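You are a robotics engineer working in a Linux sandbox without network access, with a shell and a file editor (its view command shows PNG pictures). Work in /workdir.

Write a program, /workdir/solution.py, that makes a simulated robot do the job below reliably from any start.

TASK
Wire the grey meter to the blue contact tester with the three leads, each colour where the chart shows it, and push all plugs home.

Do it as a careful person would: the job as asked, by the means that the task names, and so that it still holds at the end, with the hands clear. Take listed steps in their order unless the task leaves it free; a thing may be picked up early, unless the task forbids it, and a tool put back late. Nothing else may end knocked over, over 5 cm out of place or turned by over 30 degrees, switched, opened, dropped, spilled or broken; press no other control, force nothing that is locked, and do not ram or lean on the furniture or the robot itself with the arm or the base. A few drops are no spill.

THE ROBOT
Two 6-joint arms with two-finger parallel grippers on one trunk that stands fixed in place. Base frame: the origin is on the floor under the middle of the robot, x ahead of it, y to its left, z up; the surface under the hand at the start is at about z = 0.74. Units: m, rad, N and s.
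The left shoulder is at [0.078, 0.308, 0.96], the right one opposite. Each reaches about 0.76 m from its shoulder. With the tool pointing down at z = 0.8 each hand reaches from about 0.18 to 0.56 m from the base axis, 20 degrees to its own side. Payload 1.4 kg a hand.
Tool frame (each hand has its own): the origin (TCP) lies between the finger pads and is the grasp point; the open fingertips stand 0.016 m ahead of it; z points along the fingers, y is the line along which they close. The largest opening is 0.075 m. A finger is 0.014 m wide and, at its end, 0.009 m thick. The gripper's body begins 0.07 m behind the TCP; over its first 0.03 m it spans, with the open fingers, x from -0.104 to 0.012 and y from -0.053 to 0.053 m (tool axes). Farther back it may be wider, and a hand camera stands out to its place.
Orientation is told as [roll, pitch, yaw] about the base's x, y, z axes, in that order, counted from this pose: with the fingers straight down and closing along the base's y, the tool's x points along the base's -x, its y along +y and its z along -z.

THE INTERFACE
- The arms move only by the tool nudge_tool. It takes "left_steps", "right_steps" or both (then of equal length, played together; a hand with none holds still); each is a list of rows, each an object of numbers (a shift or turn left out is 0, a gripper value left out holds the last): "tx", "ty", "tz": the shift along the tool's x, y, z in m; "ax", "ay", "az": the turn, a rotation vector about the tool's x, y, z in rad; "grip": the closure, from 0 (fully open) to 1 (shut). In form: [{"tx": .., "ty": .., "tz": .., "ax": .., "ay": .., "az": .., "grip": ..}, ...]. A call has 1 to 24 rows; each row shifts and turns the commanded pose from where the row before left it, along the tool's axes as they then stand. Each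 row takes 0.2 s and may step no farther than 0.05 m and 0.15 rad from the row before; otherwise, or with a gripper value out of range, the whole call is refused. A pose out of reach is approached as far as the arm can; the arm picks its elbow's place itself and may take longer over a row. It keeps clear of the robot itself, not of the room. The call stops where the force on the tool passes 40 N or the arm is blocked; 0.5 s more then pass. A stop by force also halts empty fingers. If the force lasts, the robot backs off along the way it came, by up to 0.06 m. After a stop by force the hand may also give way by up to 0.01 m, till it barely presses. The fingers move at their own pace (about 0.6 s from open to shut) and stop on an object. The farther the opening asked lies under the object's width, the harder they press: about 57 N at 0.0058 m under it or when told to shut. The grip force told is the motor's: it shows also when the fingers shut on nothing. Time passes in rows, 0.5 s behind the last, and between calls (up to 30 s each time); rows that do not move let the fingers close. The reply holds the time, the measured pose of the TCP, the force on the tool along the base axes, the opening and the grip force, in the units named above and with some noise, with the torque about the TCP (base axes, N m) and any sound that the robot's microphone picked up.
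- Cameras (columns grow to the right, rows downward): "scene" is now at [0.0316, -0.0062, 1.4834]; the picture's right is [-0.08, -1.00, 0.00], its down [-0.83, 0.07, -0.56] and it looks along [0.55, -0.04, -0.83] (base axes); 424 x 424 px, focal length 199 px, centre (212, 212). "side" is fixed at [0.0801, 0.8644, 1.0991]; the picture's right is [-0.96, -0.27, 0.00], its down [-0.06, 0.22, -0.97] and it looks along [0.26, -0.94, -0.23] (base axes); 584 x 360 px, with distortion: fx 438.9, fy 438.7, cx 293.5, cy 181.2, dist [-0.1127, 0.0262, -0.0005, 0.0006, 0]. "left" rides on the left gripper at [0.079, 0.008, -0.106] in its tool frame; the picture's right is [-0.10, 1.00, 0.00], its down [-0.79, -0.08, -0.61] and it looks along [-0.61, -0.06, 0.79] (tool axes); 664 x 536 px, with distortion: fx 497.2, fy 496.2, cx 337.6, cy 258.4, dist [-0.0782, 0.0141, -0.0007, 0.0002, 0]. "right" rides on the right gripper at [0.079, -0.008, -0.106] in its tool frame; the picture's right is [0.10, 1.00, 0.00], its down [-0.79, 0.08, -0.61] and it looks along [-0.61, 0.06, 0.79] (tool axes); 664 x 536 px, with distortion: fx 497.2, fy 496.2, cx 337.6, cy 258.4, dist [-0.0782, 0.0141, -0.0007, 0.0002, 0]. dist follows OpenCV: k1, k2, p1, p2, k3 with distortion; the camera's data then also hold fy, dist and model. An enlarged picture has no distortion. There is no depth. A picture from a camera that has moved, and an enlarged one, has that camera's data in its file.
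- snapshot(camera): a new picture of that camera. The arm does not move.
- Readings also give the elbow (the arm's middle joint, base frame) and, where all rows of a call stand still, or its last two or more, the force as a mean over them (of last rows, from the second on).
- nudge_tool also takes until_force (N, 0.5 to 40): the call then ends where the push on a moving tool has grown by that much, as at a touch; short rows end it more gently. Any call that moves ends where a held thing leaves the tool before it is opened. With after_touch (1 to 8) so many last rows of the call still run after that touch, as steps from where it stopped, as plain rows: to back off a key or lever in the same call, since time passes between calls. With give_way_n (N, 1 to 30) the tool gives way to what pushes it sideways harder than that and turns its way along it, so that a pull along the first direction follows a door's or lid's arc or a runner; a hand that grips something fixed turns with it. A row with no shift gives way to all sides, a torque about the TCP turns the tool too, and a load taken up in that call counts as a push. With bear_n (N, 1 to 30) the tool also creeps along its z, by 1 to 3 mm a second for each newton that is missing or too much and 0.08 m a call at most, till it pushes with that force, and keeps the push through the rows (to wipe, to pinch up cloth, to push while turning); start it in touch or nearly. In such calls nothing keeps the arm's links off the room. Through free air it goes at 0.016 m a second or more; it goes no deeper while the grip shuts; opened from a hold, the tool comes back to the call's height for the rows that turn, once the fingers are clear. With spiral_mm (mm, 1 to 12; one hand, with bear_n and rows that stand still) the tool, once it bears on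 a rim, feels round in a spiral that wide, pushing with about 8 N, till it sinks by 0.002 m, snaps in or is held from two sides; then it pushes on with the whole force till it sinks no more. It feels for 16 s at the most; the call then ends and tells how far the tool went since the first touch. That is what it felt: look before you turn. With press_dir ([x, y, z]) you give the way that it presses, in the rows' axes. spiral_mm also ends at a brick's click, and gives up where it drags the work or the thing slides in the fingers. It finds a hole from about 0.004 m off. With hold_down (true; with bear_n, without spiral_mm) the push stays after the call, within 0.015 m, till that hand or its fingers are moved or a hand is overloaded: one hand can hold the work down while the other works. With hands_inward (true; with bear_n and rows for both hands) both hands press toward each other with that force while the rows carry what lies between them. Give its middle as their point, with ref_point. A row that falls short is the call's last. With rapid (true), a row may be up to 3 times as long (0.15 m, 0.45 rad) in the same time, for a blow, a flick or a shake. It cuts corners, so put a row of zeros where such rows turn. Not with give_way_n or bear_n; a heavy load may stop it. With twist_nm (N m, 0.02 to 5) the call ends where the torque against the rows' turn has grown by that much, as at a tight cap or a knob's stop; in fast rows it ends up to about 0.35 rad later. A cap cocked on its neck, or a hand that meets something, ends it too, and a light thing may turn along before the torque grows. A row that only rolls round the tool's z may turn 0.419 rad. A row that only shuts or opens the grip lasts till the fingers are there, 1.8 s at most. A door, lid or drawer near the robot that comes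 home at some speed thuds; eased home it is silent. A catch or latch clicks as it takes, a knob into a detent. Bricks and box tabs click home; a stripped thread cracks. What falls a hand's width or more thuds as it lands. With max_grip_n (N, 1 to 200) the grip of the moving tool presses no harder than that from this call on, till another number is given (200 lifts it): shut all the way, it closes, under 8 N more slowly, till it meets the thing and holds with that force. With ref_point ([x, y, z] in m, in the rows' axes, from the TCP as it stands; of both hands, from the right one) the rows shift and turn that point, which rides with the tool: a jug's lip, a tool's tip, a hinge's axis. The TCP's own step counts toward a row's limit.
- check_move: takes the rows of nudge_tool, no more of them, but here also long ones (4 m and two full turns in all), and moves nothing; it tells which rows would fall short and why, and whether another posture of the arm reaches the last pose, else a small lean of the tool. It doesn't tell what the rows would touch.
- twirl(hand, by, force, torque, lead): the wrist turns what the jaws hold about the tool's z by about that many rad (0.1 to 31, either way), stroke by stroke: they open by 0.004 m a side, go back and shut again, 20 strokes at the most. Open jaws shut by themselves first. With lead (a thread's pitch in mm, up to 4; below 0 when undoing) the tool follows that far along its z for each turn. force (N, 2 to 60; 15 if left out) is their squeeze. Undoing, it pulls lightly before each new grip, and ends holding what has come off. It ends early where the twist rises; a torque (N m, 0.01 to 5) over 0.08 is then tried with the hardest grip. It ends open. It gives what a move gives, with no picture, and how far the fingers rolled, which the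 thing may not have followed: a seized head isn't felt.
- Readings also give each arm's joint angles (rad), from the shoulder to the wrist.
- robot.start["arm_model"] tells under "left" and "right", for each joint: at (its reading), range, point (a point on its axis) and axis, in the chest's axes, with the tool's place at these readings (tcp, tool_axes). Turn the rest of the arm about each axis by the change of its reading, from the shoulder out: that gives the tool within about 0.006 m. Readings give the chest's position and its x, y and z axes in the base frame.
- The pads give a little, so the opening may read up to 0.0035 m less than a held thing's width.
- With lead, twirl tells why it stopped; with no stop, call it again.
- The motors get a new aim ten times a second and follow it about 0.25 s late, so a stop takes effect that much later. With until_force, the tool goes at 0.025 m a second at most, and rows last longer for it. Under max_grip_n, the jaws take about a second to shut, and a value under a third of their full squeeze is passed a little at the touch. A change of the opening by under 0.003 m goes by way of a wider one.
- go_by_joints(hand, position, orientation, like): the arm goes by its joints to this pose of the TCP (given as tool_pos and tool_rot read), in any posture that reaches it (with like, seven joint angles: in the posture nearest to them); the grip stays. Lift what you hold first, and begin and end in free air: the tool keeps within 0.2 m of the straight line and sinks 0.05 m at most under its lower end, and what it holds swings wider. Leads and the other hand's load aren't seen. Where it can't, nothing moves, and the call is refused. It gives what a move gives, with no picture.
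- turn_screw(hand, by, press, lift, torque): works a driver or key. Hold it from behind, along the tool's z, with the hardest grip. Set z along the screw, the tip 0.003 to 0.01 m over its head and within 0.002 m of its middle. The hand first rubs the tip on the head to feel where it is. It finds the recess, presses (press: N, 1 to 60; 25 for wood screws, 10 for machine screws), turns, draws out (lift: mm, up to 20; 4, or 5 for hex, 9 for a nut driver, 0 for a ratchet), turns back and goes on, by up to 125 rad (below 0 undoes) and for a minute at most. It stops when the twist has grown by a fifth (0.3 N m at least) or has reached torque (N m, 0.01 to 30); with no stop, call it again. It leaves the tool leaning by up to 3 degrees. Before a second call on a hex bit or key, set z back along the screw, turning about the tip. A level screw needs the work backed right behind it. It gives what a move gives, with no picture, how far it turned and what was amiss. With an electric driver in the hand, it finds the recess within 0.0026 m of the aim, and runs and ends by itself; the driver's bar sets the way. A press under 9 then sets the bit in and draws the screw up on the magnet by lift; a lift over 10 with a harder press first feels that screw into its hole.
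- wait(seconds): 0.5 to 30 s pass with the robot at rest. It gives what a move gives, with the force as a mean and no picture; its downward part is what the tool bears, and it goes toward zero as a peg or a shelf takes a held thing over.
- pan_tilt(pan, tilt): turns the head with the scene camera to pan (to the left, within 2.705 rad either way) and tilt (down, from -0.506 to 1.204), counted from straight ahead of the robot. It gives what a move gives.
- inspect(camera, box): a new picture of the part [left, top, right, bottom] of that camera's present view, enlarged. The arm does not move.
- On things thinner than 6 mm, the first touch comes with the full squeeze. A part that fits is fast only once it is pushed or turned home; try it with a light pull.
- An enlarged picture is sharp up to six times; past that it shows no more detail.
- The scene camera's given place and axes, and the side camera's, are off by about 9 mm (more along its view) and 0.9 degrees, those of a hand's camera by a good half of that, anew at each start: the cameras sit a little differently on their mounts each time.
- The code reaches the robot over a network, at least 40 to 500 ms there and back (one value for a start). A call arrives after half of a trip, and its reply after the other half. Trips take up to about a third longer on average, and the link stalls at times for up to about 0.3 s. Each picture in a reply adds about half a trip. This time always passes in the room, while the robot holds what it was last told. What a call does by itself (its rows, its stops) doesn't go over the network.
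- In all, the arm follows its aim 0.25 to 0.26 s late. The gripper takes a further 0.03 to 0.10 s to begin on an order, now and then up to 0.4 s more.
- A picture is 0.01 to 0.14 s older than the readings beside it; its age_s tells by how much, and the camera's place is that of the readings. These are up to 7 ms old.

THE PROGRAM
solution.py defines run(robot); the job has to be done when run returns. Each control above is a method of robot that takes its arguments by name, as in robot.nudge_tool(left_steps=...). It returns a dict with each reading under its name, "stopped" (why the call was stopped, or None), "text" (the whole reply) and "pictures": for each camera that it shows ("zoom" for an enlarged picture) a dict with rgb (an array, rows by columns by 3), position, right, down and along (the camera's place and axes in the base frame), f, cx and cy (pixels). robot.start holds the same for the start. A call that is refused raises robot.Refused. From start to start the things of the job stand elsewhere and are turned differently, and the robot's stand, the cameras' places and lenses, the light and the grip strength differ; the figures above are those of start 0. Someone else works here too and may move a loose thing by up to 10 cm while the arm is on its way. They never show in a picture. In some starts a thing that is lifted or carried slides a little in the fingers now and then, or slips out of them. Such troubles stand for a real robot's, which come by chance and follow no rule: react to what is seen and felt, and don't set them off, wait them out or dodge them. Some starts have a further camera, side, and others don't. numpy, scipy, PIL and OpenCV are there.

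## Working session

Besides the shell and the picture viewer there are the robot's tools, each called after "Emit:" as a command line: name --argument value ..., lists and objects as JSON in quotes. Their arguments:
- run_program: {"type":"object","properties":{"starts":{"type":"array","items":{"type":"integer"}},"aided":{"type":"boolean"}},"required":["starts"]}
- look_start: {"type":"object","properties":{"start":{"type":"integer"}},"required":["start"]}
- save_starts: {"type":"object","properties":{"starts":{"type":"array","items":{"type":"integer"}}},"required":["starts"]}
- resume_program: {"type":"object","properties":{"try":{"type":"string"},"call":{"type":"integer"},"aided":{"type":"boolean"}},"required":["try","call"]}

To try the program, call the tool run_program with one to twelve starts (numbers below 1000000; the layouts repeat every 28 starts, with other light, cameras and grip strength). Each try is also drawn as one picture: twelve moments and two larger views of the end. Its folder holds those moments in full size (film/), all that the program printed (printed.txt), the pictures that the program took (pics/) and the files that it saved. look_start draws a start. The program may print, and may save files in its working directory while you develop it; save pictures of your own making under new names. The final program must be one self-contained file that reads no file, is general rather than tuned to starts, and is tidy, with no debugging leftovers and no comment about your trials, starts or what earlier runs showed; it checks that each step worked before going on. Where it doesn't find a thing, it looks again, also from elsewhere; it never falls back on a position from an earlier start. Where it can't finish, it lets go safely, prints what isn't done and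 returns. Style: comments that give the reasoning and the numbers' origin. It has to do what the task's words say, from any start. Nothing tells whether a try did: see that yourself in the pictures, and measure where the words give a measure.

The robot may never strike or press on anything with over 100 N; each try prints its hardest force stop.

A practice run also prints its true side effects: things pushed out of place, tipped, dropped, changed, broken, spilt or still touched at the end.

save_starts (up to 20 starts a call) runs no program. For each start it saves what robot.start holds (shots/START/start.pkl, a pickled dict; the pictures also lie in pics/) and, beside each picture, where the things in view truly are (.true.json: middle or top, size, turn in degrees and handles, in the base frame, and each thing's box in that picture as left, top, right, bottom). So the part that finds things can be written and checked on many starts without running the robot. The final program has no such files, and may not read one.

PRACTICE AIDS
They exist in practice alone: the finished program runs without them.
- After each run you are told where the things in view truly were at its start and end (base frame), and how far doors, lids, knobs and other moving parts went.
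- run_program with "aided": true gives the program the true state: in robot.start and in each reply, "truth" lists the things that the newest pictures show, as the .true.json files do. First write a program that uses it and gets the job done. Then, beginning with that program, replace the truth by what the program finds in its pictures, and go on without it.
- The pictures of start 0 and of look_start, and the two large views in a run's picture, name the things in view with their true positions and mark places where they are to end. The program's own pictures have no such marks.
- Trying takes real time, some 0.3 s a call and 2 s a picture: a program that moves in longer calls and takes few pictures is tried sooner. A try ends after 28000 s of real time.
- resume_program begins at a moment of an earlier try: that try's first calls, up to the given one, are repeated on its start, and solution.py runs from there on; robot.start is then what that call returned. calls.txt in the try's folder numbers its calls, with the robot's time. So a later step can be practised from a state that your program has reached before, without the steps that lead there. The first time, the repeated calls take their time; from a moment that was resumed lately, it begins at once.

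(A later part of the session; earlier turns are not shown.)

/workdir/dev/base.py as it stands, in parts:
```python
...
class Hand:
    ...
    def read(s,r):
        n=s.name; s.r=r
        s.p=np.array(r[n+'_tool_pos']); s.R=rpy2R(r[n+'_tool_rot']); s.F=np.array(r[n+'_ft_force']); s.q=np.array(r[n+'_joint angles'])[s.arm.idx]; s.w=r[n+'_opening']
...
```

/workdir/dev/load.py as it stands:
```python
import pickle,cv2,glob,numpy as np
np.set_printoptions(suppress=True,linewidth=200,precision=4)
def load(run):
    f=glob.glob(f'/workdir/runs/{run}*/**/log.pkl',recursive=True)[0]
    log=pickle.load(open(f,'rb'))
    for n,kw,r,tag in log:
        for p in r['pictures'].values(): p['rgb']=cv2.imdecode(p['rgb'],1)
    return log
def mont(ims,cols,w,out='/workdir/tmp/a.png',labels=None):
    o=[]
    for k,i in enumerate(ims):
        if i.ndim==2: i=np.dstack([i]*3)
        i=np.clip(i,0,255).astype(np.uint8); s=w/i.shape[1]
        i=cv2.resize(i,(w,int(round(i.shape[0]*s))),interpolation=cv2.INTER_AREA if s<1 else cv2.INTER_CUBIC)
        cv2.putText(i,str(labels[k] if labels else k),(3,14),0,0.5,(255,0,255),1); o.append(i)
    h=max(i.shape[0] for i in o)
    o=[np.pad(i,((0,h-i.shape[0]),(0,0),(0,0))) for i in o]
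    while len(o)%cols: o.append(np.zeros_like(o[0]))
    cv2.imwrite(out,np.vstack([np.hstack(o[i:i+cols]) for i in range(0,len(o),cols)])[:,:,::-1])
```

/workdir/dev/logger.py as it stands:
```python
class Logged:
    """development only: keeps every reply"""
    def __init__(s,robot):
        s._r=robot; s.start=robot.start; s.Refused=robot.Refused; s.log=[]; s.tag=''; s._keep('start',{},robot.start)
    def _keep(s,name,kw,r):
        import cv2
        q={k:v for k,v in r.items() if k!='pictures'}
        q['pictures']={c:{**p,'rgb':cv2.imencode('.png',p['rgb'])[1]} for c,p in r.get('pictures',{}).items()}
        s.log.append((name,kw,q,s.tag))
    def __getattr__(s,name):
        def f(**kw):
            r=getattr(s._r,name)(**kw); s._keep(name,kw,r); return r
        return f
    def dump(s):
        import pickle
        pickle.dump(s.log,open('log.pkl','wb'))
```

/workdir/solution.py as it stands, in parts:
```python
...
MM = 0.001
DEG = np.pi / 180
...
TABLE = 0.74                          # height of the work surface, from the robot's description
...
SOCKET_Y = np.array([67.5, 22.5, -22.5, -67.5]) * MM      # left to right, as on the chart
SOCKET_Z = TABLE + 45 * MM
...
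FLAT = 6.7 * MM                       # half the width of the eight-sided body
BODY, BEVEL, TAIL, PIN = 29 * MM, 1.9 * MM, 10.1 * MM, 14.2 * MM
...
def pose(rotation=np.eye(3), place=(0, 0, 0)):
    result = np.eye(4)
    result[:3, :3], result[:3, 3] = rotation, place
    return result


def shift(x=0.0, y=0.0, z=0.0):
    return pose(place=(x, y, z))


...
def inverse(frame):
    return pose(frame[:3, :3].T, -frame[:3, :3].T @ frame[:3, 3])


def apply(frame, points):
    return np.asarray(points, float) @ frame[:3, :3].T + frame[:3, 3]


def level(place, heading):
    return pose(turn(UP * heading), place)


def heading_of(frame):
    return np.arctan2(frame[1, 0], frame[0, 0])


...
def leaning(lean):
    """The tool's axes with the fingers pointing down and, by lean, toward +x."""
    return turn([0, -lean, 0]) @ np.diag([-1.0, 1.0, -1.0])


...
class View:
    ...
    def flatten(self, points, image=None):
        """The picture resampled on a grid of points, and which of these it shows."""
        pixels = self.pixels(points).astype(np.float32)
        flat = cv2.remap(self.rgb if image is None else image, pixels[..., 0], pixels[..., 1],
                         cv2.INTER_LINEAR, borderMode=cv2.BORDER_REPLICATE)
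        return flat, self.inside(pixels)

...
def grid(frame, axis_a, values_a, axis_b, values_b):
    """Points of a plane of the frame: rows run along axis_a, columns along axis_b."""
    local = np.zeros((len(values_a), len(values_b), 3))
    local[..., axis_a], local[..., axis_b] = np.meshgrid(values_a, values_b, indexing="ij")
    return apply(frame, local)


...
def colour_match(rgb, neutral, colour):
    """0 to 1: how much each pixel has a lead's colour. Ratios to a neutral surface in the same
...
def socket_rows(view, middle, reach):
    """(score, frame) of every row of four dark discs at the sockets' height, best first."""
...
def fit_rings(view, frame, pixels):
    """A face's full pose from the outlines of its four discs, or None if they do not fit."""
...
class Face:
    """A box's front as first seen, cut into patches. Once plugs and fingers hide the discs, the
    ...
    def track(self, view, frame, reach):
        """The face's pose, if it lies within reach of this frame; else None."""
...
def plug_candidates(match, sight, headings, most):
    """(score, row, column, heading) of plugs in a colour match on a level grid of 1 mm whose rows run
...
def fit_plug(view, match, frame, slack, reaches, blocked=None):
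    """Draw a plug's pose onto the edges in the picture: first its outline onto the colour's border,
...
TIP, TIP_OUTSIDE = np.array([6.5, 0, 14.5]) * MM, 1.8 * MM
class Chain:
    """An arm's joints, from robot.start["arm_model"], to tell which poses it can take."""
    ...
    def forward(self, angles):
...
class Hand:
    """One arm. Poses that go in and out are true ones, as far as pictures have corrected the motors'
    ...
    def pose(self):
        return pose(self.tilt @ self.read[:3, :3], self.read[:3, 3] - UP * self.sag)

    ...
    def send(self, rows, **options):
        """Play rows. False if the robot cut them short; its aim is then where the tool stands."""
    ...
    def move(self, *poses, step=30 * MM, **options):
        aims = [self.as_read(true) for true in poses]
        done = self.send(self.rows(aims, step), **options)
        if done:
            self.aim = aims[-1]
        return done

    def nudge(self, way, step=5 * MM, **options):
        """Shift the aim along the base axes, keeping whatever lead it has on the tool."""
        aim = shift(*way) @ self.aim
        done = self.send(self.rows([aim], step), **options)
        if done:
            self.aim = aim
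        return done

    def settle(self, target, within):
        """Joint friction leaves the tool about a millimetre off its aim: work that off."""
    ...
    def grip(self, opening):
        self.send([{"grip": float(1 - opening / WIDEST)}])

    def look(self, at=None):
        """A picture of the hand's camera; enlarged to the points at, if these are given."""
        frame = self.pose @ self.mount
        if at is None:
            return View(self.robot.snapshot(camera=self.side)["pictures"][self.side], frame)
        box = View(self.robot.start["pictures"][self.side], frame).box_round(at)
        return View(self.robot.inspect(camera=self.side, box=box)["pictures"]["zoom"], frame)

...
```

View /workdir/tmp/a.png

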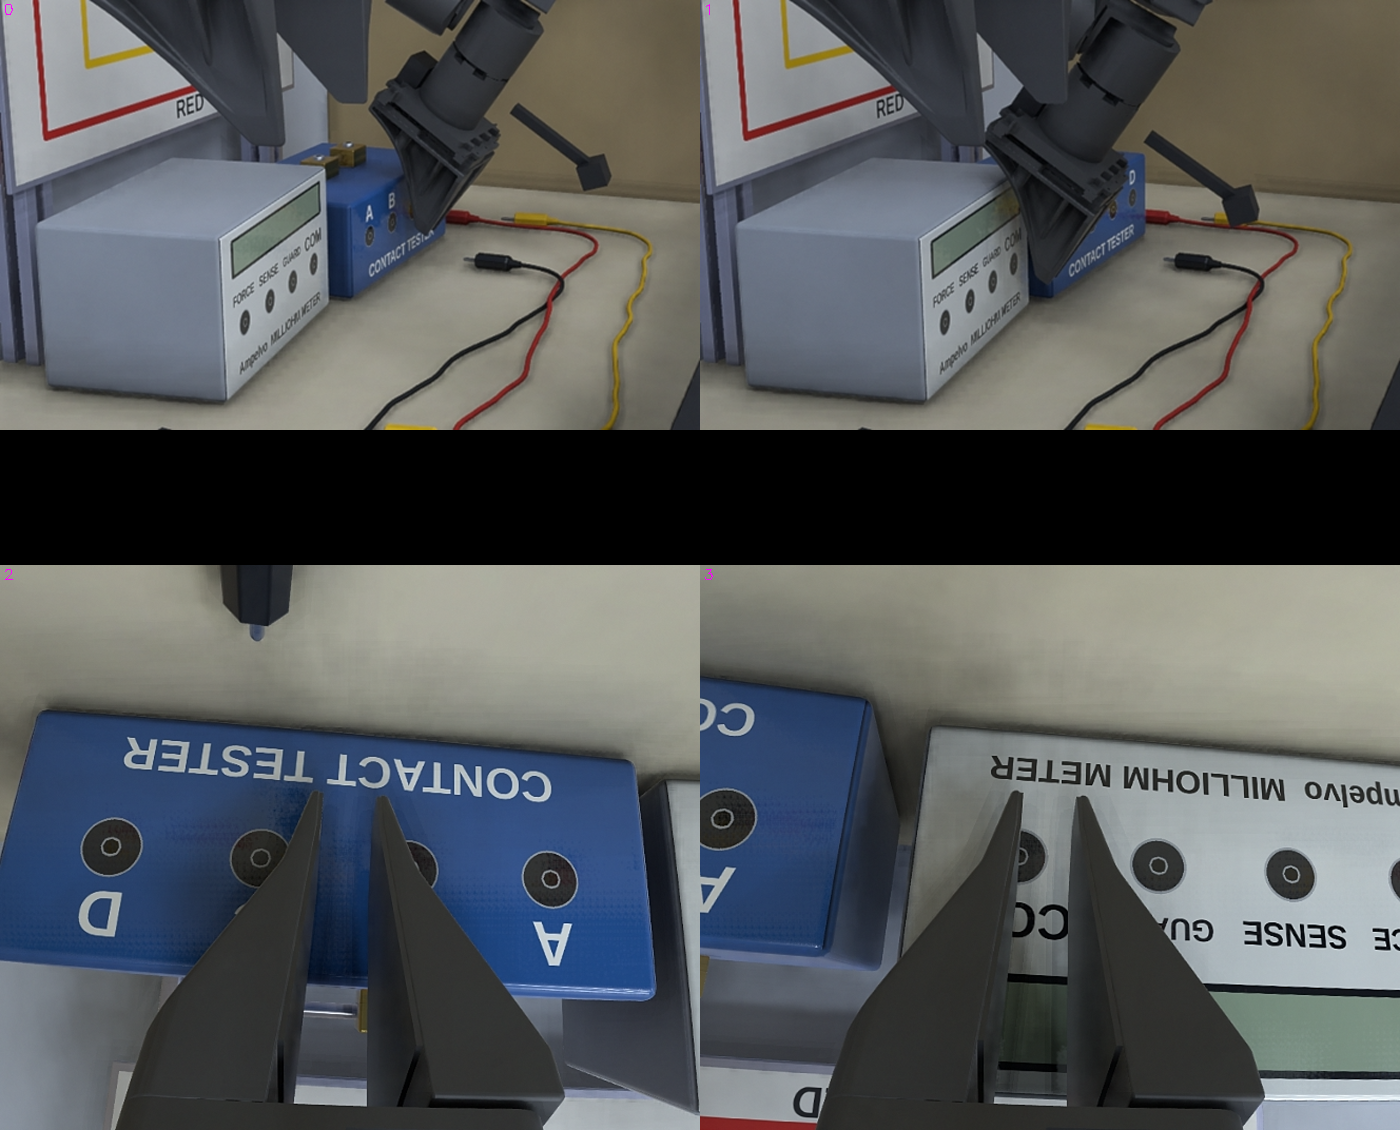

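```bash
cd /workdir; cut -c1-170 runs/006*/printed.txt | head -70
```

```text
solution.py:576: RuntimeWarning: invalid value encountered in log
  - np.log(cv2.dilate(cv2.blur(light, (3, 3)), wedge.astype(np.uint8)) + 5)
tips [ 7.4 -1.9  5.5]
tips [ 7.7 -1.8  5.2]
tips [ 7.6 -1.7  5.3]
[(0.6530389785766602, (array([ 493.8, -177.8,  785. ]), array([ 0.,  0., -8.])), 'tester'), (0.28931379318237305, (array([ 500.8, -133.6,  785. ]), array([ 0. ,  0. , -9.
face (array([ 492.6, -178.8,  785.4]), array([ 2.2, -0.5, -4.7]))
90
tilt [-2.1  0.7  1.7] -0.9321609333693415 (array([ 491.3, -179.5,  785. ]), array([ 0.,  0., -3.]))
G (array([-29.3,   0. ,   9.4]), array([180.,  36., 180.]))
plug 0.9719791412353516 (array([ 508.6, -329.7,  749.5]), array([-0.4, -0.1,  0.5])) 0.9763032116442749 0.5827480664113448
low [ 479.3 -329.7  762.8] aim [-0.8  0.3 -1.4] F [ 0.6 -0.2 -0.3] w 28.1 [([0.493, -0.329, 0.747], -90.0, 90), ([0.552, -0.187, 0.789], -93.0, 0)] []
plug 0.6845375299453735 (array([ 496.6, -329.1,  744.4]), array([-5.8, -1.1,  2.1])) 0.31778176167509115 0.1918946033107268
down [ 471.3 -330.3  756.2] aim [-28.6   0.2 -21.2] F [-9.1  1.6 24.6] w 28.0 [([0.493, -0.329, 0.747], -90.0, 90), ([0.552, -0.187, 0.789], -93.0, 0)] []
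press [ 471.2 -330.9  756.2] aim [-28.5   0.8 -22.2] F [-9.6  1.2 26.5] w 28.0 [([0.493, -0.329, 0.747], -90.0, 90), ([0.552, -0.187, 0.789], -93.0, 0)] []
press [ 470.7 -331.2  755.2] aim [-28.    1.1 -22.2] F [-11.3   2.1  28.9] w 28.0 [([0.493, -0.329, 0.747], -90.0, 90), ([0.552, -0.187, 0.789], -93.0, 0)] []
press [ 469.6 -330.7  752.6] aim [-26.9   0.6 -20.6] F [-12.    1.3  29.4] w 28.0 [([0.493, -0.329, 0.747], -90.0, 90), ([0.552, -0.187, 0.789], -93.0, 0)] []
press [ 469.4 -330.2  752. ] aim [-26.7   0.1 -21. ] F [-15.2   1.   32.5] w 28.0 [([0.493, -0.329, 0.747], -90.0, 90), ([0.552, -0.187, 0.789], -93.0, 0)] []
up [ 470.6 -329.9  755.3] aim [-27.9  -0.2 -21.3] F [-12.3   1.8  27.7] w 28.0 [([0.493, -0.329, 0.747], -90.0, 90), ([0.552, -0.187, 0.789], -93.0, 0)] []
plug 0.6787416338920593 (array([ 478.5, -330.2,  745.2]), array([-0.5, -0.9,  7.4])) 0.41944979570671875 0.26160048357388116
held (array([-7.8,  1.3, 10.1]), array([-179.9,   43. ,  174.9]))
grip [ 473.9 -328.9  759.5] aim [0. 0. 0.] F [-12.5   0.9  29.2] w 17.1 [([0.493, -0.328, 0.747], -89.0, 90), ([0.552, -0.187, 0.789], -93.0, 0)] ['stops so far: 1, the h
lift [ 471.4 -328.   816.2] aim [ 2.5 -0.9  3.3] F [ 0.2 -0.2 -0.7] w 17.2 [([0.493, -0.328, 0.747], -89.0, 90), ([0.552, -0.187, 0.789], -93.0, 0)] ['stops so far: 1, th
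front [ 423.9 -246.5  791.8] aim [4.7 2.6 2.5] F [-2.  -0.2  1.6] w 17.2 [([0.493, -0.328, 0.747], -89.0, 90), ([0.552, -0.187, 0.789], -93.0, 0)] ['stops so far: 1, the 
track (array([ 2. , -1.3,  2.9]), array([-0.1, -0.4,  0.3]))
plug in socket frame (array([-32.1,   1.4,  -3.2]), array([-0.2,  1. , -0.4]))
track (array([ 0. , -0.9,  0.3]), array([ 0.1,  0. , -0. ]))
plug in socket frame (array([-20.1,   0.4,  -0. ]), array([-0.2,  0.4,  0. ]))
track (array([-0.8,  1.7, -0.1]), array([-0. , -0.1,  0.2]))
plug in socket frame (array([-17.9,  -0.5,  -1.3]), array([-0.3,  0.7, -0. ]))
in 0 [ 444.9 -246.4  798.3] aim [2.7 1.2 3. ] F [-0.8 -0.  -0.1] w 17.2 [([0.493, -0.328, 0.747], -89.0, 90), ([0.552, -0.187, 0.789], -93.0, 0)] ['stops so far: 1, the h
in 1 [ 446.7 -245.7  798.1] aim [2.4 0.4 3.3] F [-1.7 -0.   0.7] w 17.2 [([0.493, -0.328, 0.747], -89.0, 90), ([0.552, -0.187, 0.789], -93.0, 0)] ['stops so far: 1, the h
in 2 [ 448.1 -245.9  798.5] aim [2.5 0.6 2.9] F [-1.  -0.3  0.3] w 17.2 [([0.493, -0.328, 0.747], -89.0, 90), ([0.552, -0.187, 0.789], -93.0, 0)] ['stops so far: 1, the h
in 3 [ 449.3 -246.1  798.3] aim [2.8 0.7 3.1] F [-1.5  0.   0.6] w 17.2 [([0.493, -0.328, 0.747], -89.0, 90), ([0.552, -0.187, 0.789], -93.0, 0)] ['stops so far: 1, the h
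in 4 [ 451.4 -246.5  797.9] aim [2.2 1.  3.5] F [-1.2  0.1  0.5] w 17.2 [([0.493, -0.328, 0.747], -89.0, 90), ([0.552, -0.187, 0.789], -93.0, 0)] ['stops so far: 1, the h
in 5 [ 452.6 -246.8  797.6] aim [2.5 1.3 3.8] F [-1.2  0.2  0.1] w 17.2 [([0.493, -0.328, 0.747], -89.0, 90), ([0.552, -0.187, 0.789], -93.0, 0)] ['stops so far: 1, the h
in 6 [ 454.1 -247.3  798.2] aim [2.5 1.7 3.2] F [-1.3  0.1  0.3] w 17.2 [([0.493, -0.328, 0.747], -89.0, 90), ([0.552, -0.187, 0.789], -93.0, 0)] ['stops so far: 1, the h
in 7 [ 455.8 -246.6  798.7] aim [2.3 0.9 2.7] F [-1.5 -0.2  0.1] w 17.2 [([0.493, -0.328, 0.747], -89.0, 90), ([0.552, -0.187, 0.789], -93.0, 0)] ['stops so far: 1, the h
in 8 [ 456.2 -246.9  798.2] aim [3.4 1.2 3.2] F [-1.6  0.2  0.7] w 17.2 [([0.493, -0.328, 0.747], -89.0, 90), ([0.552, -0.187, 0.789], -93.0, 0)] ['stops so far: 1, the h
in 9 [ 457.6 -246.7  797.6] aim [3.5 0.9 3.8] F [-2.8 -0.1  0.7] w 17.2 [([0.493, -0.328, 0.747], -89.0, 90), ([0.552, -0.187, 0.789], -93.0, 0)] ['stops so far: 1, the h
in 10 [ 457.6 -246.5  797.1] aim [5.  0.6 4.3] F [-2.8 -0.2  1.1] w 17.2 [([0.493, -0.328, 0.747], -89.0, 90), ([0.552, -0.187, 0.789], -93.0, 0)] ['stops so far: 1, the 
in 11 [ 457.8 -246.9  796.5] aim [6.3 1.  4.9] F [-3.6  0.4  1.4] w 17.2 [([0.493, -0.328, 0.747], -89.0, 90), ([0.552, -0.187, 0.789], -93.0, 0)] ['stops so far: 1, the 
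in 12 [ 457.8 -246.9  796.6] aim [7.8 0.9 4.9] F [-3.8  0.2  1.3] w 17.2 [([0.493, -0.328, 0.747], -89.0, 90), ([0.552, -0.187, 0.789], -93.0, 0)] ['stops so far: 1, the 
in 13 [ 457.8 -247.   795.4] aim [9.3 0.9 6.1] F [-4.8  0.5  2.5] w 17.2 [([0.493, -0.328, 0.747], -89.0, 90), ([0.552, -0.187, 0.789], -93.0, 0)] ['stops so far: 1, the 
in 14 [ 457.8 -247.2  795. ] aim [10.8  1.1  6.5] F [-5.3  0.3  2.6] w 17.2 [([0.493, -0.328, 0.747], -89.0, 90), ([0.552, -0.187, 0.789], -93.0, 0)] ['stops so far: 1, t
in 15 [ 457.8 -247.5  794.9] aim [12.3  1.3  6.6] F [-6.1  0.6  2.6] w 17.2 [([0.493, -0.328, 0.747], -89.0, 90), ([0.552, -0.187, 0.789], -93.0, 0)] ['stops so far: 1, t
in 16 [ 457.6 -248.1  792.7] aim [14.   1.8  8.8] F [-7.1  0.7  3.2] w 17.2 [([0.493, -0.328, 0.747], -89.0, 90), ([0.552, -0.187, 0.789], -93.0, 0)] ['stops so far: 1, t
in 17 [ 457.6 -247.9  792.9] aim [15.5  1.6  8.6] F [-6.3  0.   2.3] w 17.2 [([0.493, -0.328, 0.747], -89.0, 90), ([0.552, -0.187, 0.789], -93.0, 0)] ['stops so far: 1, t
in 18 [ 457.7 -248.1  792.2] aim [16.9  1.7  9.3] F [-7.5  0.7  3.4] w 17.2 [([0.493, -0.328, 0.747], -89.0, 90), ([0.552, -0.187, 0.789], -93.0, 0)] ['stops so far: 1, t
in 19 [ 457.7 -248.1  792.2] aim [18.4  1.6  9.3] F [-7.7  0.6  4. ] w 17.2 [([0.493, -0.328, 0.747], -89.0, 90), ([0.552, -0.187, 0.789], -93.0, 0)] ['stops so far: 1, t
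in 20 [ 457.6 -248.2  791.4] aim [20.   1.7 10.1] F [-8.3  1.1  3.8] w 17.2 [([0.493, -0.328, 0.747], -89.0, 90), ([0.552, -0.187, 0.789], -93.0, 0)] ['stops so far: 1, t
in 21 [ 457.8 -248.5  790.6] aim [21.3  1.9 10.9] F [-9.6  0.5  5.1] w 17.2 [([0.493, -0.328, 0.747], -89.0, 90), ([0.552, -0.187, 0.789], -93.0, 0)] ['stops so far: 1, t
open [ 457.6 -250.1  790.6] aim [21.5  3.5 10.9] F [-9.6 -0.8  5.3] w 22.1 [([0.493, -0.328, 0.747], -89.0, 90), ([0.552, -0.187, 0.789], -93.0, 0)] ['stops so far: 1, th
away [ 436.2 -251.8  837.5] aim [1.4 1.7 3.1] F [ 3.1 -1.  -0.3] w 22.4 [([0.493, -0.328, 0.747], -89.0, 90), ([0.552, -0.187, 0.789], -93.0, 0)] ['stops so far: 1, the h
```

View /workdir/runs/006_start0/film.png

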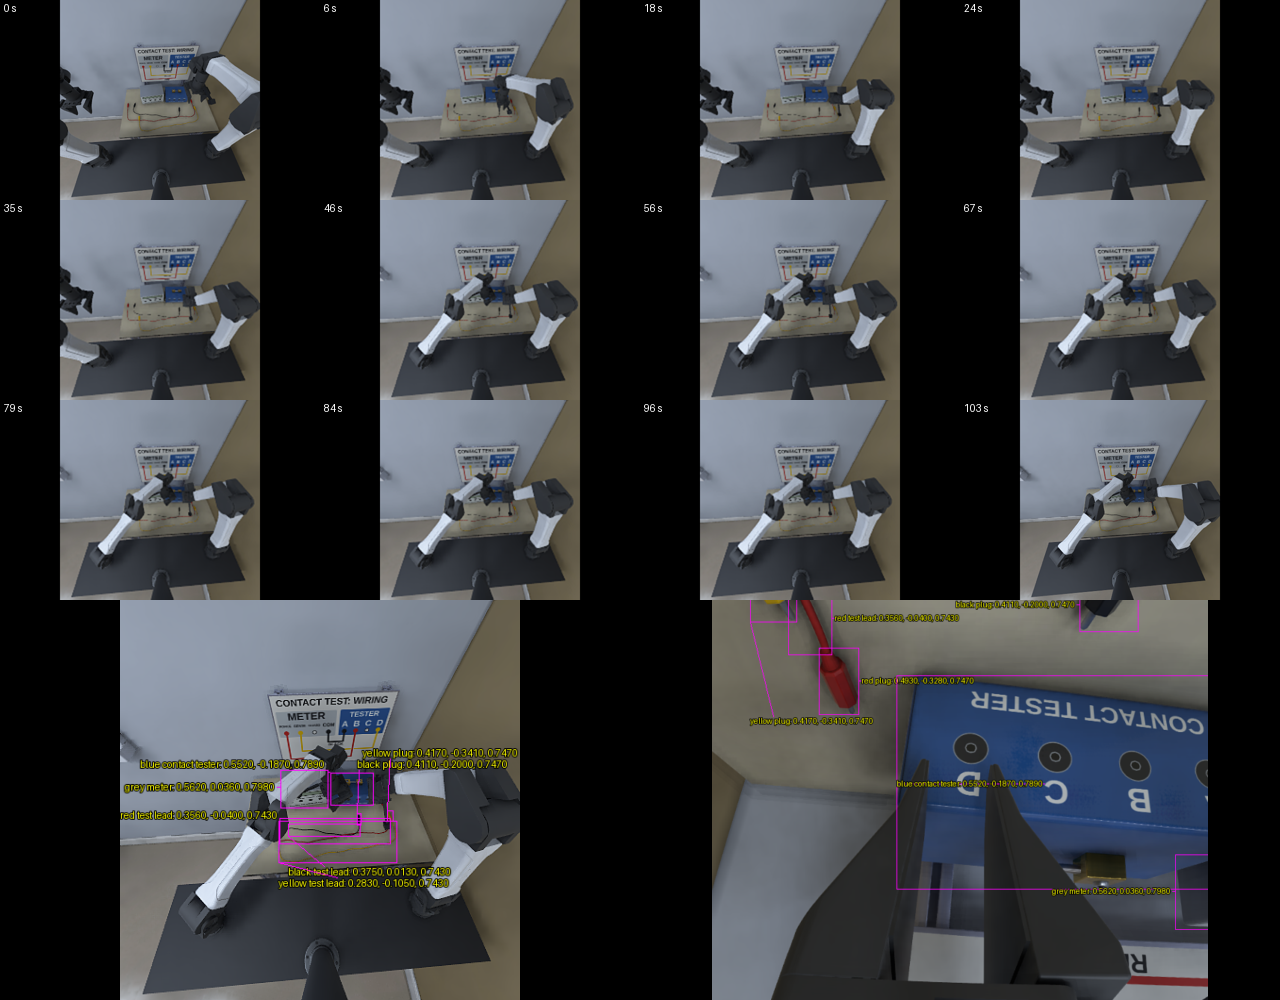

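```bash
cd /workdir; python3 -c "
import sys; sys.path.insert(0,'dev')
from load import *
log=load('006')
ims=[];lab=[]
for i,(n,kw,r,tag) in enumerate(log):
    if tag in('front','push') and r['pictures']:
        for c,p in r['pictures'].items(): ims.append(p['rgb']); lab.append(f'{i} {kw.get(\"camera\")}')
print(lab)
mont([i for i,l in zip(ims,lab) if 'left' in l],2,760,labels=[l for l in lab if 'left' in l])
"
```

```text
['40 left', '45 right', '52 right', '60 right', '66 right', '67 left', '112 right', '113 left', '116 right', '117 left']
```

View /workdir/tmp/a.png

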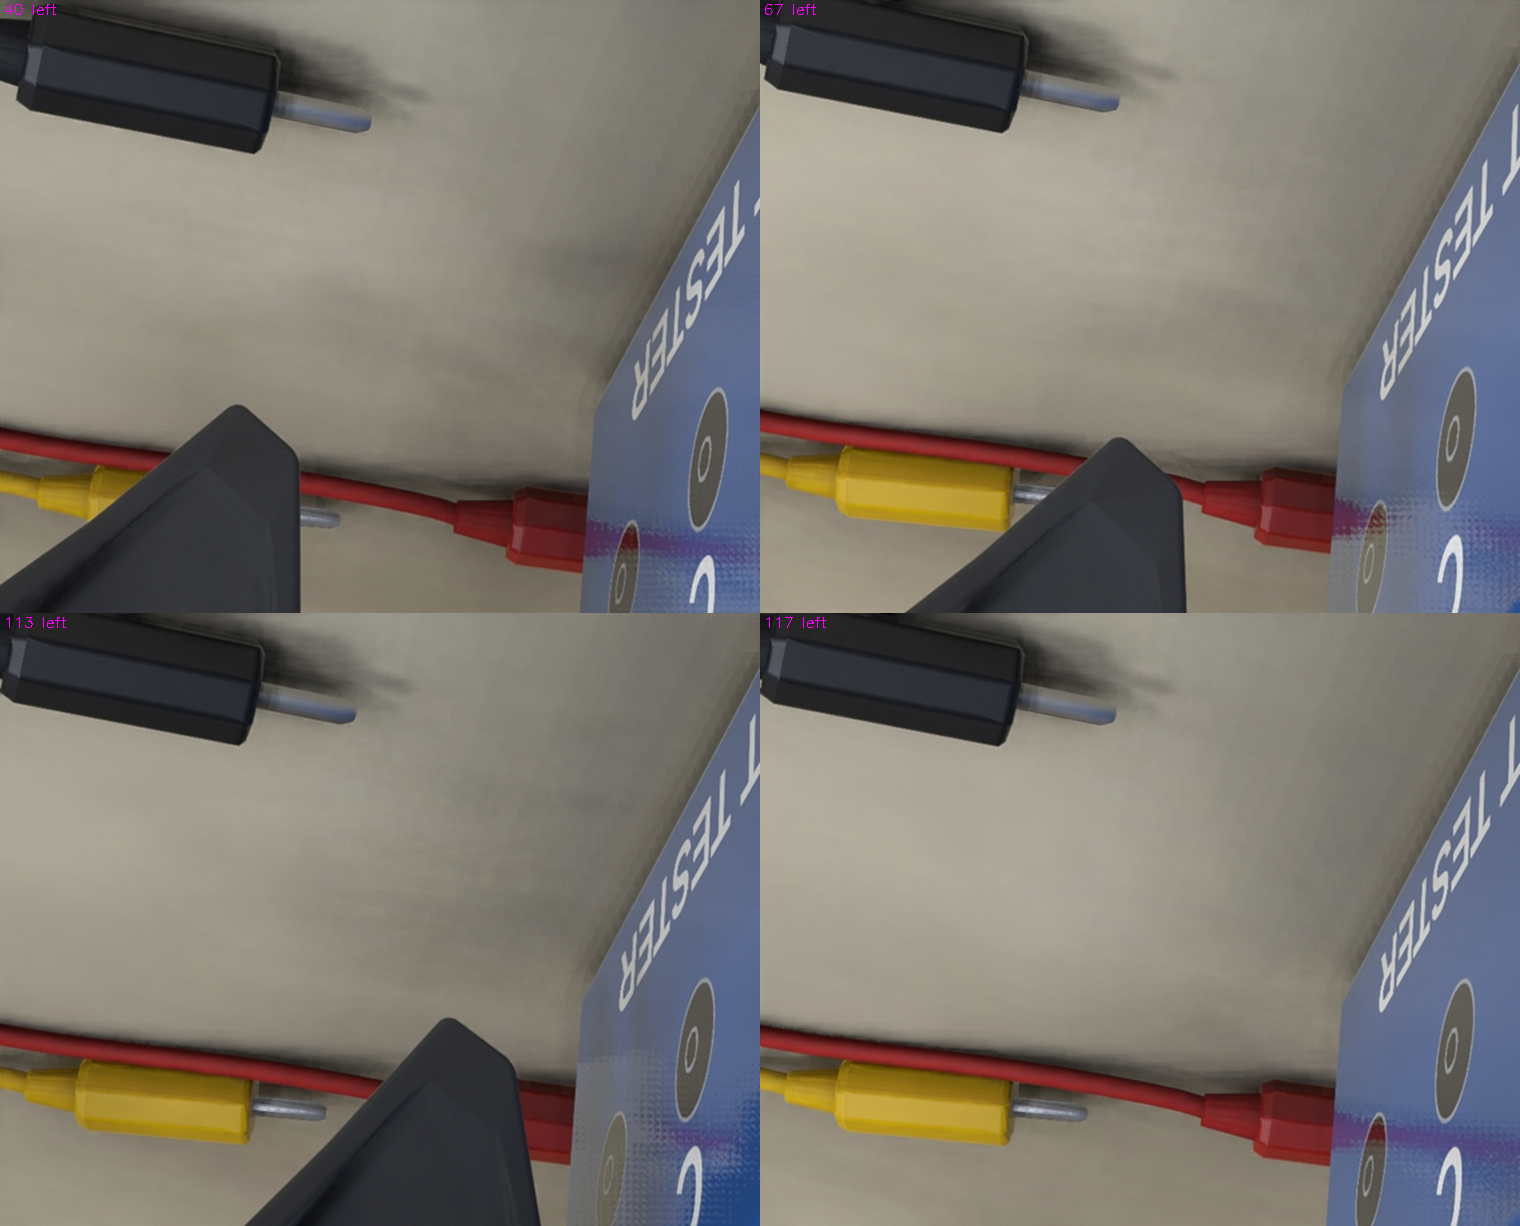

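```bash
cd /workdir; cat dev/kin.py | head -60; cat tmp/k.py; python3 -c "
import sys; sys.path.insert(0,'dev')
from load import *
log=load('006')
print(log[100][2]['text']); print(log[100][2].keys())
import pickle
s=pickle.load(open('shots/0/start.pkl','rb')); print(s['arm_model']['right'])
"
```

```text
import numpy as np
from scipy.spatial.transform import Rotation as Rot
R0=np.diag([-1.,1,-1])
def rpy2R(rpy): return Rot.from_euler('xyz',rpy).as_matrix()@R0
def R2rpy(R): return Rot.from_matrix(R@R0).as_euler('xyz')
def toolR(heading,lean,roll=0): return rpy2R([roll,-lean,heading])
def rv(v):
    a=np.linalg.norm(v)
    if a<1e-12: return np.eye(3)
    k=v/a; K=np.array([[0,-k[2],k[1]],[k[2],0,-k[0]],[-k[1],k[0],0]])
    return np.eye(3)+np.sin(a)*K+(1-np.cos(a))*K@K
def logR(R): return Rot.from_matrix(R).as_rotvec()
class Arm:
    def __init__(s,start,hand):
        m=start['arm_model'][hand]; idx=[0,1,3,4,5,6]; s.idx=idx
        c=np.array(start['chest position'])
        s.at=np.array(m['at'])[idx]; s.rng=np.array(m['range'])[idx]
        s.pt=np.array(m['point'])[idx]+c; s.ax=np.array(m['axis'])[idx]; s.ax/=np.linalg.norm(s.ax,axis=1)[:,None]
        s.tcp=np.array(m['tcp'])+c; s.R=Rot.from_matrix(np.array(m['tool_axes']).T).as_matrix()
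    def fk(s,q):
        R=np.eye(3); t=np.zeros(3); P=[];A=[]
        for i in range(6):
            P.append(R@s.pt[i]+t); A.append(R@s.ax[i])
            Ri=rv(s.ax[i]*(q[i]-s.at[i])); t=t+R@(s.pt[i]-Ri@s.pt[i]); R=R@Ri
        return R@s.tcp+t,R@s.R,np.array(P),np.array(A)
    def ik(s,p,R,q0=None):
        q=s.at.copy() if q0 is None else np.array(q0,float)
        for it in range(60):
            pp,RR,P,A=s.fk(q)
            e=np.r_[p-pp,0.3*logR(R@RR.T)]
            if np.linalg.norm(e)<1e-4: break
            J=np.vstack([np.cross(A,pp-P).T,0.3*A.T])
            dq=J.T@np.linalg.solve(J@J.T+1e-4*np.eye(6),e)
            dq*=min(1,0.4/np.abs(dq).max())
            q=np.clip(q+dq,s.rng[:,0],s.rng[:,1])
        return q,np.linalg.norm(e),np.min(np.minimum(q-s.rng[:,0],s.rng[:,1]-q))
import sys,json,time; sys.path.insert(0,'dev')
from load import *
for f in ['10_geometry','20_view','30_boxes','40_plugs','50_arm']: exec(open(f'src/{f}.py').read())
log=load('006'); st=log[0][2]
class R: start=st
H=Hand(R,'right'); aim=H.read; X=[];Y=[]
for i,(n,kw,r,tag) in enumerate(log):
    if n!='nudge_tool' or 'right_steps' not in kw: continue
    for row in kw['right_steps']: aim=aim@twist([row.get(k,0) for k in('ax','ay','az','tx','ty','tz')])
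    H.note(r)
    if r['stopped']: aim=H.read
    qa,_=H.chain.solve(aim); q,_=H.chain.solve(H.read); T,P,A=H.chain.forward(q)
    J=np.r_[np.cross(A,T[:3,3]-P).T,A.T]; tau=J.T@np.r_[H.force,r['right_wrist_torque']]
    X.append(q-qa);Y.append(tau)
    if np.linalg.norm(H.force)>7 and i%3==0: print(i,(q-qa).round(3),tau.round(2),H.force,r['right_wrist_torque'],np.degrees(r['right_tool_rot']).round(1),np.degrees(turn_of(H.read[:3,:3]@aim[:3,:3].T)).round(1))
X=np.array(X);Y=np.array(Y)
for j in range(6): k=np.polyfit(X[:,j],Y[:,j],1); print(j,k,np.std(Y[:,j]-np.polyval(k,X[:,j])),np.std(Y[:,j]))
print(H.chain.points, H.chain.tool)
t: 90.1
left_tool_pos: [0.4493, -0.0822, 0.8399]
left_tool_rot: [-0.112, -0.396, -1.339]
left_ft_force: [-8.5, 6.3, 16.9]
left_wrist_torque: [0.43, -1.13, 0.56]
left_opening: 0.0743
left_gripper_force: 0.1
left_joint angles: [0.724, 1.203, 0.0, 0.508, 1.168, 1.253, -0.595]
left_elbow: [0.259, 0.1252, 1.0546]
right_tool_pos: [0.4576, -0.248, 0.7918]
right_tool_rot: [0.033, -0.587, -0.098]
right_ft_force: [-6.3, 0.6, 3.3]
right_wrist_torque: [-0.06, -0.19, -0.04]
right_opening: 0.0172
right_gripper_force: 0.0
right_joint angles: [0.15, 0.436, 0.0, 2.183, -0.058, 1.676, 0.208]
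right_elbow: [0.1906, -0.2803, 1.1978]
right joints allow a turn about the tool's z of: [1.92, -1.047]
chest position: [-0.0005, 0.0002, 0.9603]
chest axes: [[1.0, 0.0, 0.0007], [0.0, 1.0, -0.0002], [-0.0007, 0.0002, 1.0]]
head pan, tilt: [-0.08, 0.983]
stops so far: 1, the hardest at 40 N
dict_keys(['stopped', 'text', 't', 'left_tool_pos', 'left_tool_rot', 'left_ft_force', 'left_wrist_torque', 'left_opening', 'left_gripper_force', 'left_joint angles', 'left_elbow', 'right_tool_pos', 'right_tool_rot', 'right_ft_force', 'right_wrist_torque', 'right_opening', 'right_gripper_force', 'right_joint angles', 'right_elbow', "right joints allow a turn about the tool's z of", 'chest position', 'chest axes', 'head pan, tilt', 'stops so far', 'truth', 'pictures'])
{'at': [0.21747, 0.15324, 0.0, 1.51198, 1.4748, 1.56765, 0.2159], 'range': [[-2.58309, 3.01942], [-1.53589, 2.05949], [0.0, 0.0], [0.03491, 3.05433], [-1.53589, 1.53589], [0.03491, 3.10669], [-2.05949, 2.05949]], 'point': [[0.06, -0.3, -0.0409], [0.0795, -0.2957, 0.0], [0.0795, -0.2957, 0.0], [0.1189, -0.287, 0.2609], [0.3626, -0.2331, 0.2976], [0.4013, -0.2246, 0.2236], [0.3627, -0.233, 0.1883]], 'axis': [[0.0, 0.0, 1.0], [-0.2158, 0.9764, 0.0], [0.0, 0.0, 0.0], [-0.2158, 0.9764, 0.0], [-0.2158, 0.9764, 0.0], [-0.9764, -0.2158, -0.0017], [0.001, 0.0035, -1.0]], 'slides': [False, False, False, False, False, False, False], 'tcp': [0.3189, -0.2326, 0.0572], 'tool_axes': [[-1.0, -0.0015, -0.001], [-0.0015, 1.0, 0.0035], [0.001, 0.0035, -1.0]]}
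```

```bash
cd /workdir; python3 tmp/k.py
```

```text
18 [ 0.004 -0.011 -0.005 -0.035  0.002  0.008] [-0.36 -3.2  -1.82 -0.78 -0.07  0.04] [-0.8 -0.9  8.7] [0.15, 0.08, 0.04] [  2.6 -39.6  -1.3] [-0.1 -2.9 -0.2]
21 [ 0.002 -0.018 -0.011 -0.067 -0.003  0.011] [ 0.01 -6.9  -2.43 -1.23 -0.22  0.12] [-6.6  0.7 21.2] [-0.01, 0.09, -0.08] [  2.7 -42.2  -1.4] [-0.1 -5.5 -0.3]
24 [ 0.001 -0.024 -0.012 -0.086 -0.007  0.012] [-0.03 -8.68 -2.68 -1.6  -0.29  0.2 ] [-9.5  1.  27.3] [0.0, 0.07, -0.15] [  2.8 -43.7  -1.4] [-0.  -7.  -0.1]
27 [ 0.    -0.025 -0.011 -0.086 -0.008  0.012] [ 0.26 -8.91 -2.26 -1.44 -0.28  0.21] [-11.27   2.1   28.88] [-0.17, 0.07, -0.25] [  2.9 -43.6  -1.5] [ 0.  -6.9 -0.2]
30 [ 0.002 -0.023 -0.009 -0.083 -0.009  0.012] [-0.06 -9.04 -0.99 -0.92 -0.22  0.15] [-15.7   1.5  31.6] [-0.18, 0.02, -0.2] [  2.9 -43.3  -1.4] [ 0.1 -6.6 -0.1]
105 [ 0.001  0.003  0.007  0.061 -0.001  0.006] [ 0.6  -0.29  1.85  1.12 -0.13  0.05] [-7.55  0.73  3.42] [-0.06, -0.24, -0.08] [  1.7 -32.9  -5.5] [-0.4  4.  -0.2]
108 [ 0.002 -0.     0.013  0.067 -0.001  0.006] [ 0.57  0.58  2.73  1.54 -0.08  0.06] [-8.4  0.7  1.7] [-0.12, -0.18, -0.14] [  1.6 -32.4  -5.4] [-0.4  4.5 -0.2]
111 [ 0.001  0.001  0.011  0.075 -0.003  0.007] [ 0.65 -0.68  2.13  1.34 -0.19  0.05] [-9.57  0.53  5.1 ] [0.01, -0.34, -0.05] [  1.6 -32.   -5.4] [-0.4  5.  -0.1]
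114 [-0.001  0.003  0.005  0.087  0.001  0.002] [ 0.2  -0.8   2.09  1.32 -0.13 -0.01] [-9.57 -0.83  5.35] [0.16, -0.38, 0.05] [  1.1 -31.6  -5.1] [-0.8  5.4 -0.2]
0 [22.0237  0.114 ] 0.25498213216875026 0.25968453421686427
1 [283.8219  -1.349 ] 1.261578870901633 2.9734754477655634
2 [134.5679  -0.1494] 0.7598710573945077 1.2629707520137168
3 [16.9959  0.0964] 0.2951556028561401 0.7506051467675823
4 [23.7234 -0.0642] 0.0915167948275219 0.12340388005868493
5 [9.6097 0.0081] 0.04725000028647935 0.07013273499211194
[[ 0.06   -0.3     0.9191]
 [ 0.0795 -0.2957  0.96  ]
 [ 0.1189 -0.287   1.2209]
 [ 0.3626 -0.2332  1.2576]
 [ 0.4013 -0.2248  1.1836]
 [ 0.3627 -0.2331  1.1483]] [[-1.     -0.0011  0.001   0.3189]
 [-0.0011  1.      0.0035 -0.2327]
 [-0.001   0.0035 -1.      1.0172]
 [ 0.      0.      0.      1.    ]]
```

```bash
cd /workdir; cat > dev/common.py <<'EOF'
import pickle
def run(robot):
    np.set_printoptions(suppress=True,linewidth=200,precision=1)
    robot=Logged(robot)
    try: main(robot)
    finally: robot.dump()
def eul(T): return np.r_[(T[:3,3]*1000).round(1),Rotation.from_matrix(T[:3,:3]).as_euler('xyz',degrees=True).round(1)]
def extra(H): return [l for l in H.reply['text'].split('\n') if not l.startswith(('left','right_tool','right_ft','right_wr','right_op','right_j','right_e','right j','chest','head','t:','right_gr','right_mean','stops so'))]
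K=np.array([150,200,150,17,17,10.])
def give(H,point,force):
    q=np.array(H.reply[H.side+'_joint angles'])[Chain.JOINTS]
    tool,P,A=H.chain.forward(q)
    tau=np.cross(A,point-P)@force
    return H.chain.forward(q+tau/K)[0]@inverse(tool)
def goto(H,aim,step=.005,**o):
    ok=H.send(H.rows([aim],step),**o)
    if ok: H.aim=aim
    return ok
def around(fr,m=.02): return apply(fr,[[x,y,z] for x in(-.04-m,m) for y in(-.007-m,.007+m) for z in(-.007,.007)])
EOF
cat > dev/e5.py <<'EOF'
def main(robot):
    L=Hand(robot,'left'); H=Hand(robot,'right')
    def show(tag):
        print(tag,H.pose[:3,3]*1000,'aim',(H.aim-H.read)[:3,3]*0+(H.aim[:3,3]-H.read[:3,3])*1000,'F',H.force,'w %.1f'%(H.opening*1000),extra(H))
    T=robot.snapshot(camera='scene')['truth']
    b=[t for t in T if 'blue' in t['name']][0]; box=level(b['centre'],(b['yaw']+90)*DEG)@shift(-.065); box[2,3]=SOCKET_Z
    H.mount=shift(*(TIP-np.array([7.6,-1.8,5.3])*MM))@H.mount
    H.grip(22*MM)
    H.move(box@pose(leaning(35*DEG),[-.11,0,.11]))
    v=H.look(apply(box,[[0,y,z] for y in(-.125,.125) for z in(-.06,.05)]))
    rows=socket_rows(v,box[:3,3],.15)
    fr=fit_rings(v,rows[0][1],rows[0][2]); face=Face(v,fr)
    fix=box@inverse(fr); true=fix@H.pose; H.sag+=H.pose[2,3]-true[2,3]; box[:2,3]+=(H.pose-true)[:2,3]; H.tilt=fix[:3,:3]@H.tilt
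    p=[t for t in T if t['name']=='red plug' and t['centre'][1]<0][0]; plug=level(p['centre'],(p['yaw']+90)*DEG)@shift(.0135)
    G=pose(leaning(45*DEG),[-.034,0,0]); G[2,3]=-FLAT+.5*MM-(G[:3,:3]@TIP)[2]
    print('G',eul(G))
    H.move(shift(z=.1)@plug@G,shift(z=.045)@plug@G)
    def see(fr):
        v=H.look(around(fr)); span=np.arange(-50,50)*MM; pts=grid(shift(*fr[:2,3],TABLE+FLAT),0,span,1,span); flat,shown=v.flatten(pts)
        m=colour_match(v.rgb,np.median(flat[shown],0),'red'); fm=v.flatten(pts,m)[0]*shown
        a,r,cc,h=plug_candidates(fm,fr[:3,3]-v.frame[:3,3],heading_of(fr)+np.arange(-30,31,10)*DEG,1)[0]
        f2,q,q2=fit_plug(v,m,level(pts[r,cc],h)@shift(BODY/2),[.3,.05,.3,.03,.03,.012],np.array([4,2.5,1.2,.7,.5,.4])*MM)
        print('plug',a,eul(f2),q,q2); return level(f2[:3,3],heading_of(f2))
    robot.tag='pick'
    plug=see(plug)
    H.settle(shift(z=.02)@plug@G,.7*MM); show('above'); H.look(around(plug))
    H.settle(shift(z=.004)@plug@G,.7*MM); show('low'); H.look(around(plug))
    for i in range(7):
        H.nudge([0,0,-.001]); show('down')
        if H.force[2]>4: break
    H.look(around(plug)); held=inverse(H.pose)@plug; print('held',eul(inverse(held)))
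    H.grip(0); show('grip'); robot.tag='held'
    H.look(around(H.pose@held,.01))
    H.move(shift(z=.06)@H.pose,step=.01); show('lift'); H.look(around(H.pose@held,.01))
    sock=shift(y=SOCKET_Y[1]); G=inverse(held)
    H.move(box@sock@shift(-.07,-.06,.02)@G,box@sock@shift(-.03)@G,step=.015); show('front'); robot.tag='front'
    L.move(box@sock@shift(-.075,.15,.05)@level([0,0,0],-72*DEG)@pose(leaning(20*DEG))); print('L',L.force)
    win=apply(box@sock,[[-.07,0,-.025],[.02,0,.025]])
    L.look(win)
    for back in(.03,.02):
        H.settle(box@sock@shift(-back)@G,.6*MM)
        v=H.look(); f2=face.track(v,box,12*MM); print('track',None if f2 is None else eul(inverse(box)@f2)); box=box if f2 is None else f2
        print('plug in socket frame',eul(inverse(box@sock)@H.pose@held))
    H.settle(box@sock@shift(-.018)@G,.6*MM); H.look(around(H.pose@held,.02)); L.look(win)
    print('plug in socket frame',eul(inverse(box@sock)@H.pose@held)); show('ready')
    pickle.dump(dict(box=box,sock=sock,held=held,face=face.__dict__,H={k:v for k,v in H.__dict__.items() if k in('tilt','sag','aim','mount')},L={k:v for k,v in L.__dict__.items() if k in('aim','mount')}),open('state.pkl','wb'))
EOF
cat src/[1-5]*.py dev/logger.py dev/common.py dev/e5.py > solution.py
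```

```text
(no output)
```

Emit:
run_program --starts '[0]' --aided true

```text
start 0: the program ran to its end; ended at 38 s after 44 calls; force stops 0; side effects: tl red b is still touched; picture: runs/008_start0/film.png
truly, at the start (base frame, m): black test lead middle [0.375, 0.013, 0.743]; black plug middle [0.485, 0.2, 0.747], turned -101.0 degrees; black plug middle [0.411, -0.2, 0.747], turned -99.0 degrees; yellow test lead middle [0.283, -0.105, 0.743]; yellow plug middle [0.355, 0.152, 0.747], turned -86.0 degrees; yellow plug middle [0.417, -0.341, 0.747], turned -83.0 degrees; red test lead middle [0.356, -0.04, 0.743]; red plug middle [0.488, 0.261, 0.747], turned -88.0 degrees; red plug middle [0.493, -0.329, 0.747], turned -90.0 degrees; blue contact tester middle [0.552, -0.187, 0.789], turned -93.0 degrees; grey meter middle [0.562, 0.036, 0.798], turned -85.0 degrees
truly, at the end (base frame, m): black test lead middle [0.375, 0.013, 0.743]; black plug middle [0.485, 0.2, 0.747], turned -101.0 degrees; black plug middle [0.411, -0.2, 0.747], turned -99.0 degrees; yellow test lead middle [0.283, -0.105, 0.743]; yellow plug middle [0.355, 0.152, 0.747], turned -86.0 degrees; yellow plug middle [0.417, -0.341, 0.747], turned -83.0 degrees; red test lead middle [0.366, -0.015, 0.749]; red plug middle [0.488, 0.261, 0.747], turned -88.0 degrees; red plug middle [0.46, -0.16, 0.785], turned -94.0 degrees; blue contact tester middle [0.552, -0.187, 0.789], turned -93.0 degrees; grey meter middle [0.562, 0.036, 0.798], turned -85.0 degrees
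G [-34.    0.    8.6 180.   45.  180. ]
plug 0.9403263330459595 [ 508.9 -328.6  750.5   -0.2    0.1    1. ] 0.9588838024254697 0.5856145435401133
above [ 475.2 -328.7  778.8] aim [ 0.8 -0.6  0.8] F [-1.7  0.2  0.8] w 21.7 []
low [ 473.9 -329.1  763.2] aim [ 1.6 -0.1 -0. ] F [ 0.6  0.  -0.8] w 21.7 []
down [ 474.2 -329.4  763.1] aim [ 1.3  0.2 -0.9] F [-0.7  0.7  1.8] w 21.7 []
down [ 474.7 -329.2  761.2] aim [ 0.8  0.  -0. ] F [-1.1  0.5  0.8] w 21.7 []
down [ 474.7 -329.3  761.3] aim [ 0.8  0.1 -1.1] F [-0.7 -0.6  0.4] w 21.7 []
down [ 475.3 -328.9  760.2] aim [ 0.2 -0.3 -1. ] F [-0.9 -0.4  2.4] w 21.7 []
down [ 475.1 -329.3  759.5] aim [ 0.4  0.1 -1.3] F [-5.9 -0.7 10.2] w 21.7 []
held [-33.8  -0.1   9.1 180.   44.8 179.7]
grip [ 475.5 -329.1  759.9] aim [-0.  -0.1 -1.7] F [-2.2  0.5  4.5] w 12.2 []
lift [ 474.  -328.5  818.4] aim [ 1.5 -0.6  1.5] F [-0.3  0.  -2.2] w 12.2 []
front [ 429.4 -153.8  795. ] aim [-0.8 -0.8 -1. ] F [-1.  -1.3  0.5] w 12.2 []
L [-1.4  2.2  1.9]
track [ 0.8  0.9  3.8  0.4 -0.1  0.4]
plug in socket frame [-31.2  -0.5  -4.1  -0.3   0.2  -0.5]
track [ 0.3 -1.8 -0.  -0.1 -0.2 -0.3]
plug in socket frame [-20.7   1.4   0.1   0.2   0.5   0.1]
plug in socket frame [-17.9   0.6  -0.3   0.1   0.2   0.1]
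ready [ 441.7 -155.8  797.5] aim [ 0.4  0.  -0.6] F [ 0.8 -0.2 -1.5] w 12.2 []
```

```bash
cd /workdir; cat > tmp/v.py <<'EOF'
import sys; sys.path.insert(0,'dev')
from load import *
log=load(sys.argv[1]); tags=sys.argv[2].split(','); cols=int(sys.argv[3]); w=int(sys.argv[4])
ims=[];lab=[]
for i,(n,kw,r,tag) in enumerate(log):
    if (tag in tags or 'all' in tags or str(i) in tags) and r['pictures'] and i>0:
        for c,p in r['pictures'].items(): ims.append(p['rgb']); lab.append(f'{i} {kw.get("camera")} {tag}')
print(lab)
mont(ims,cols,w,labels=lab)
EOF
python3 tmp/v.py 008 pick,held,front 4 480; ls runs/008*
```

```text
['6 right pick', '9 right pick', '17 right pick', '23 right pick', '25 right held', '27 right held', '30 left front', '34 right front', '38 right front', '43 right front', '44 left front']
calls.txt
film
film.png
log.pkl
pics
printed.txt
solution.py
state.pkl
```

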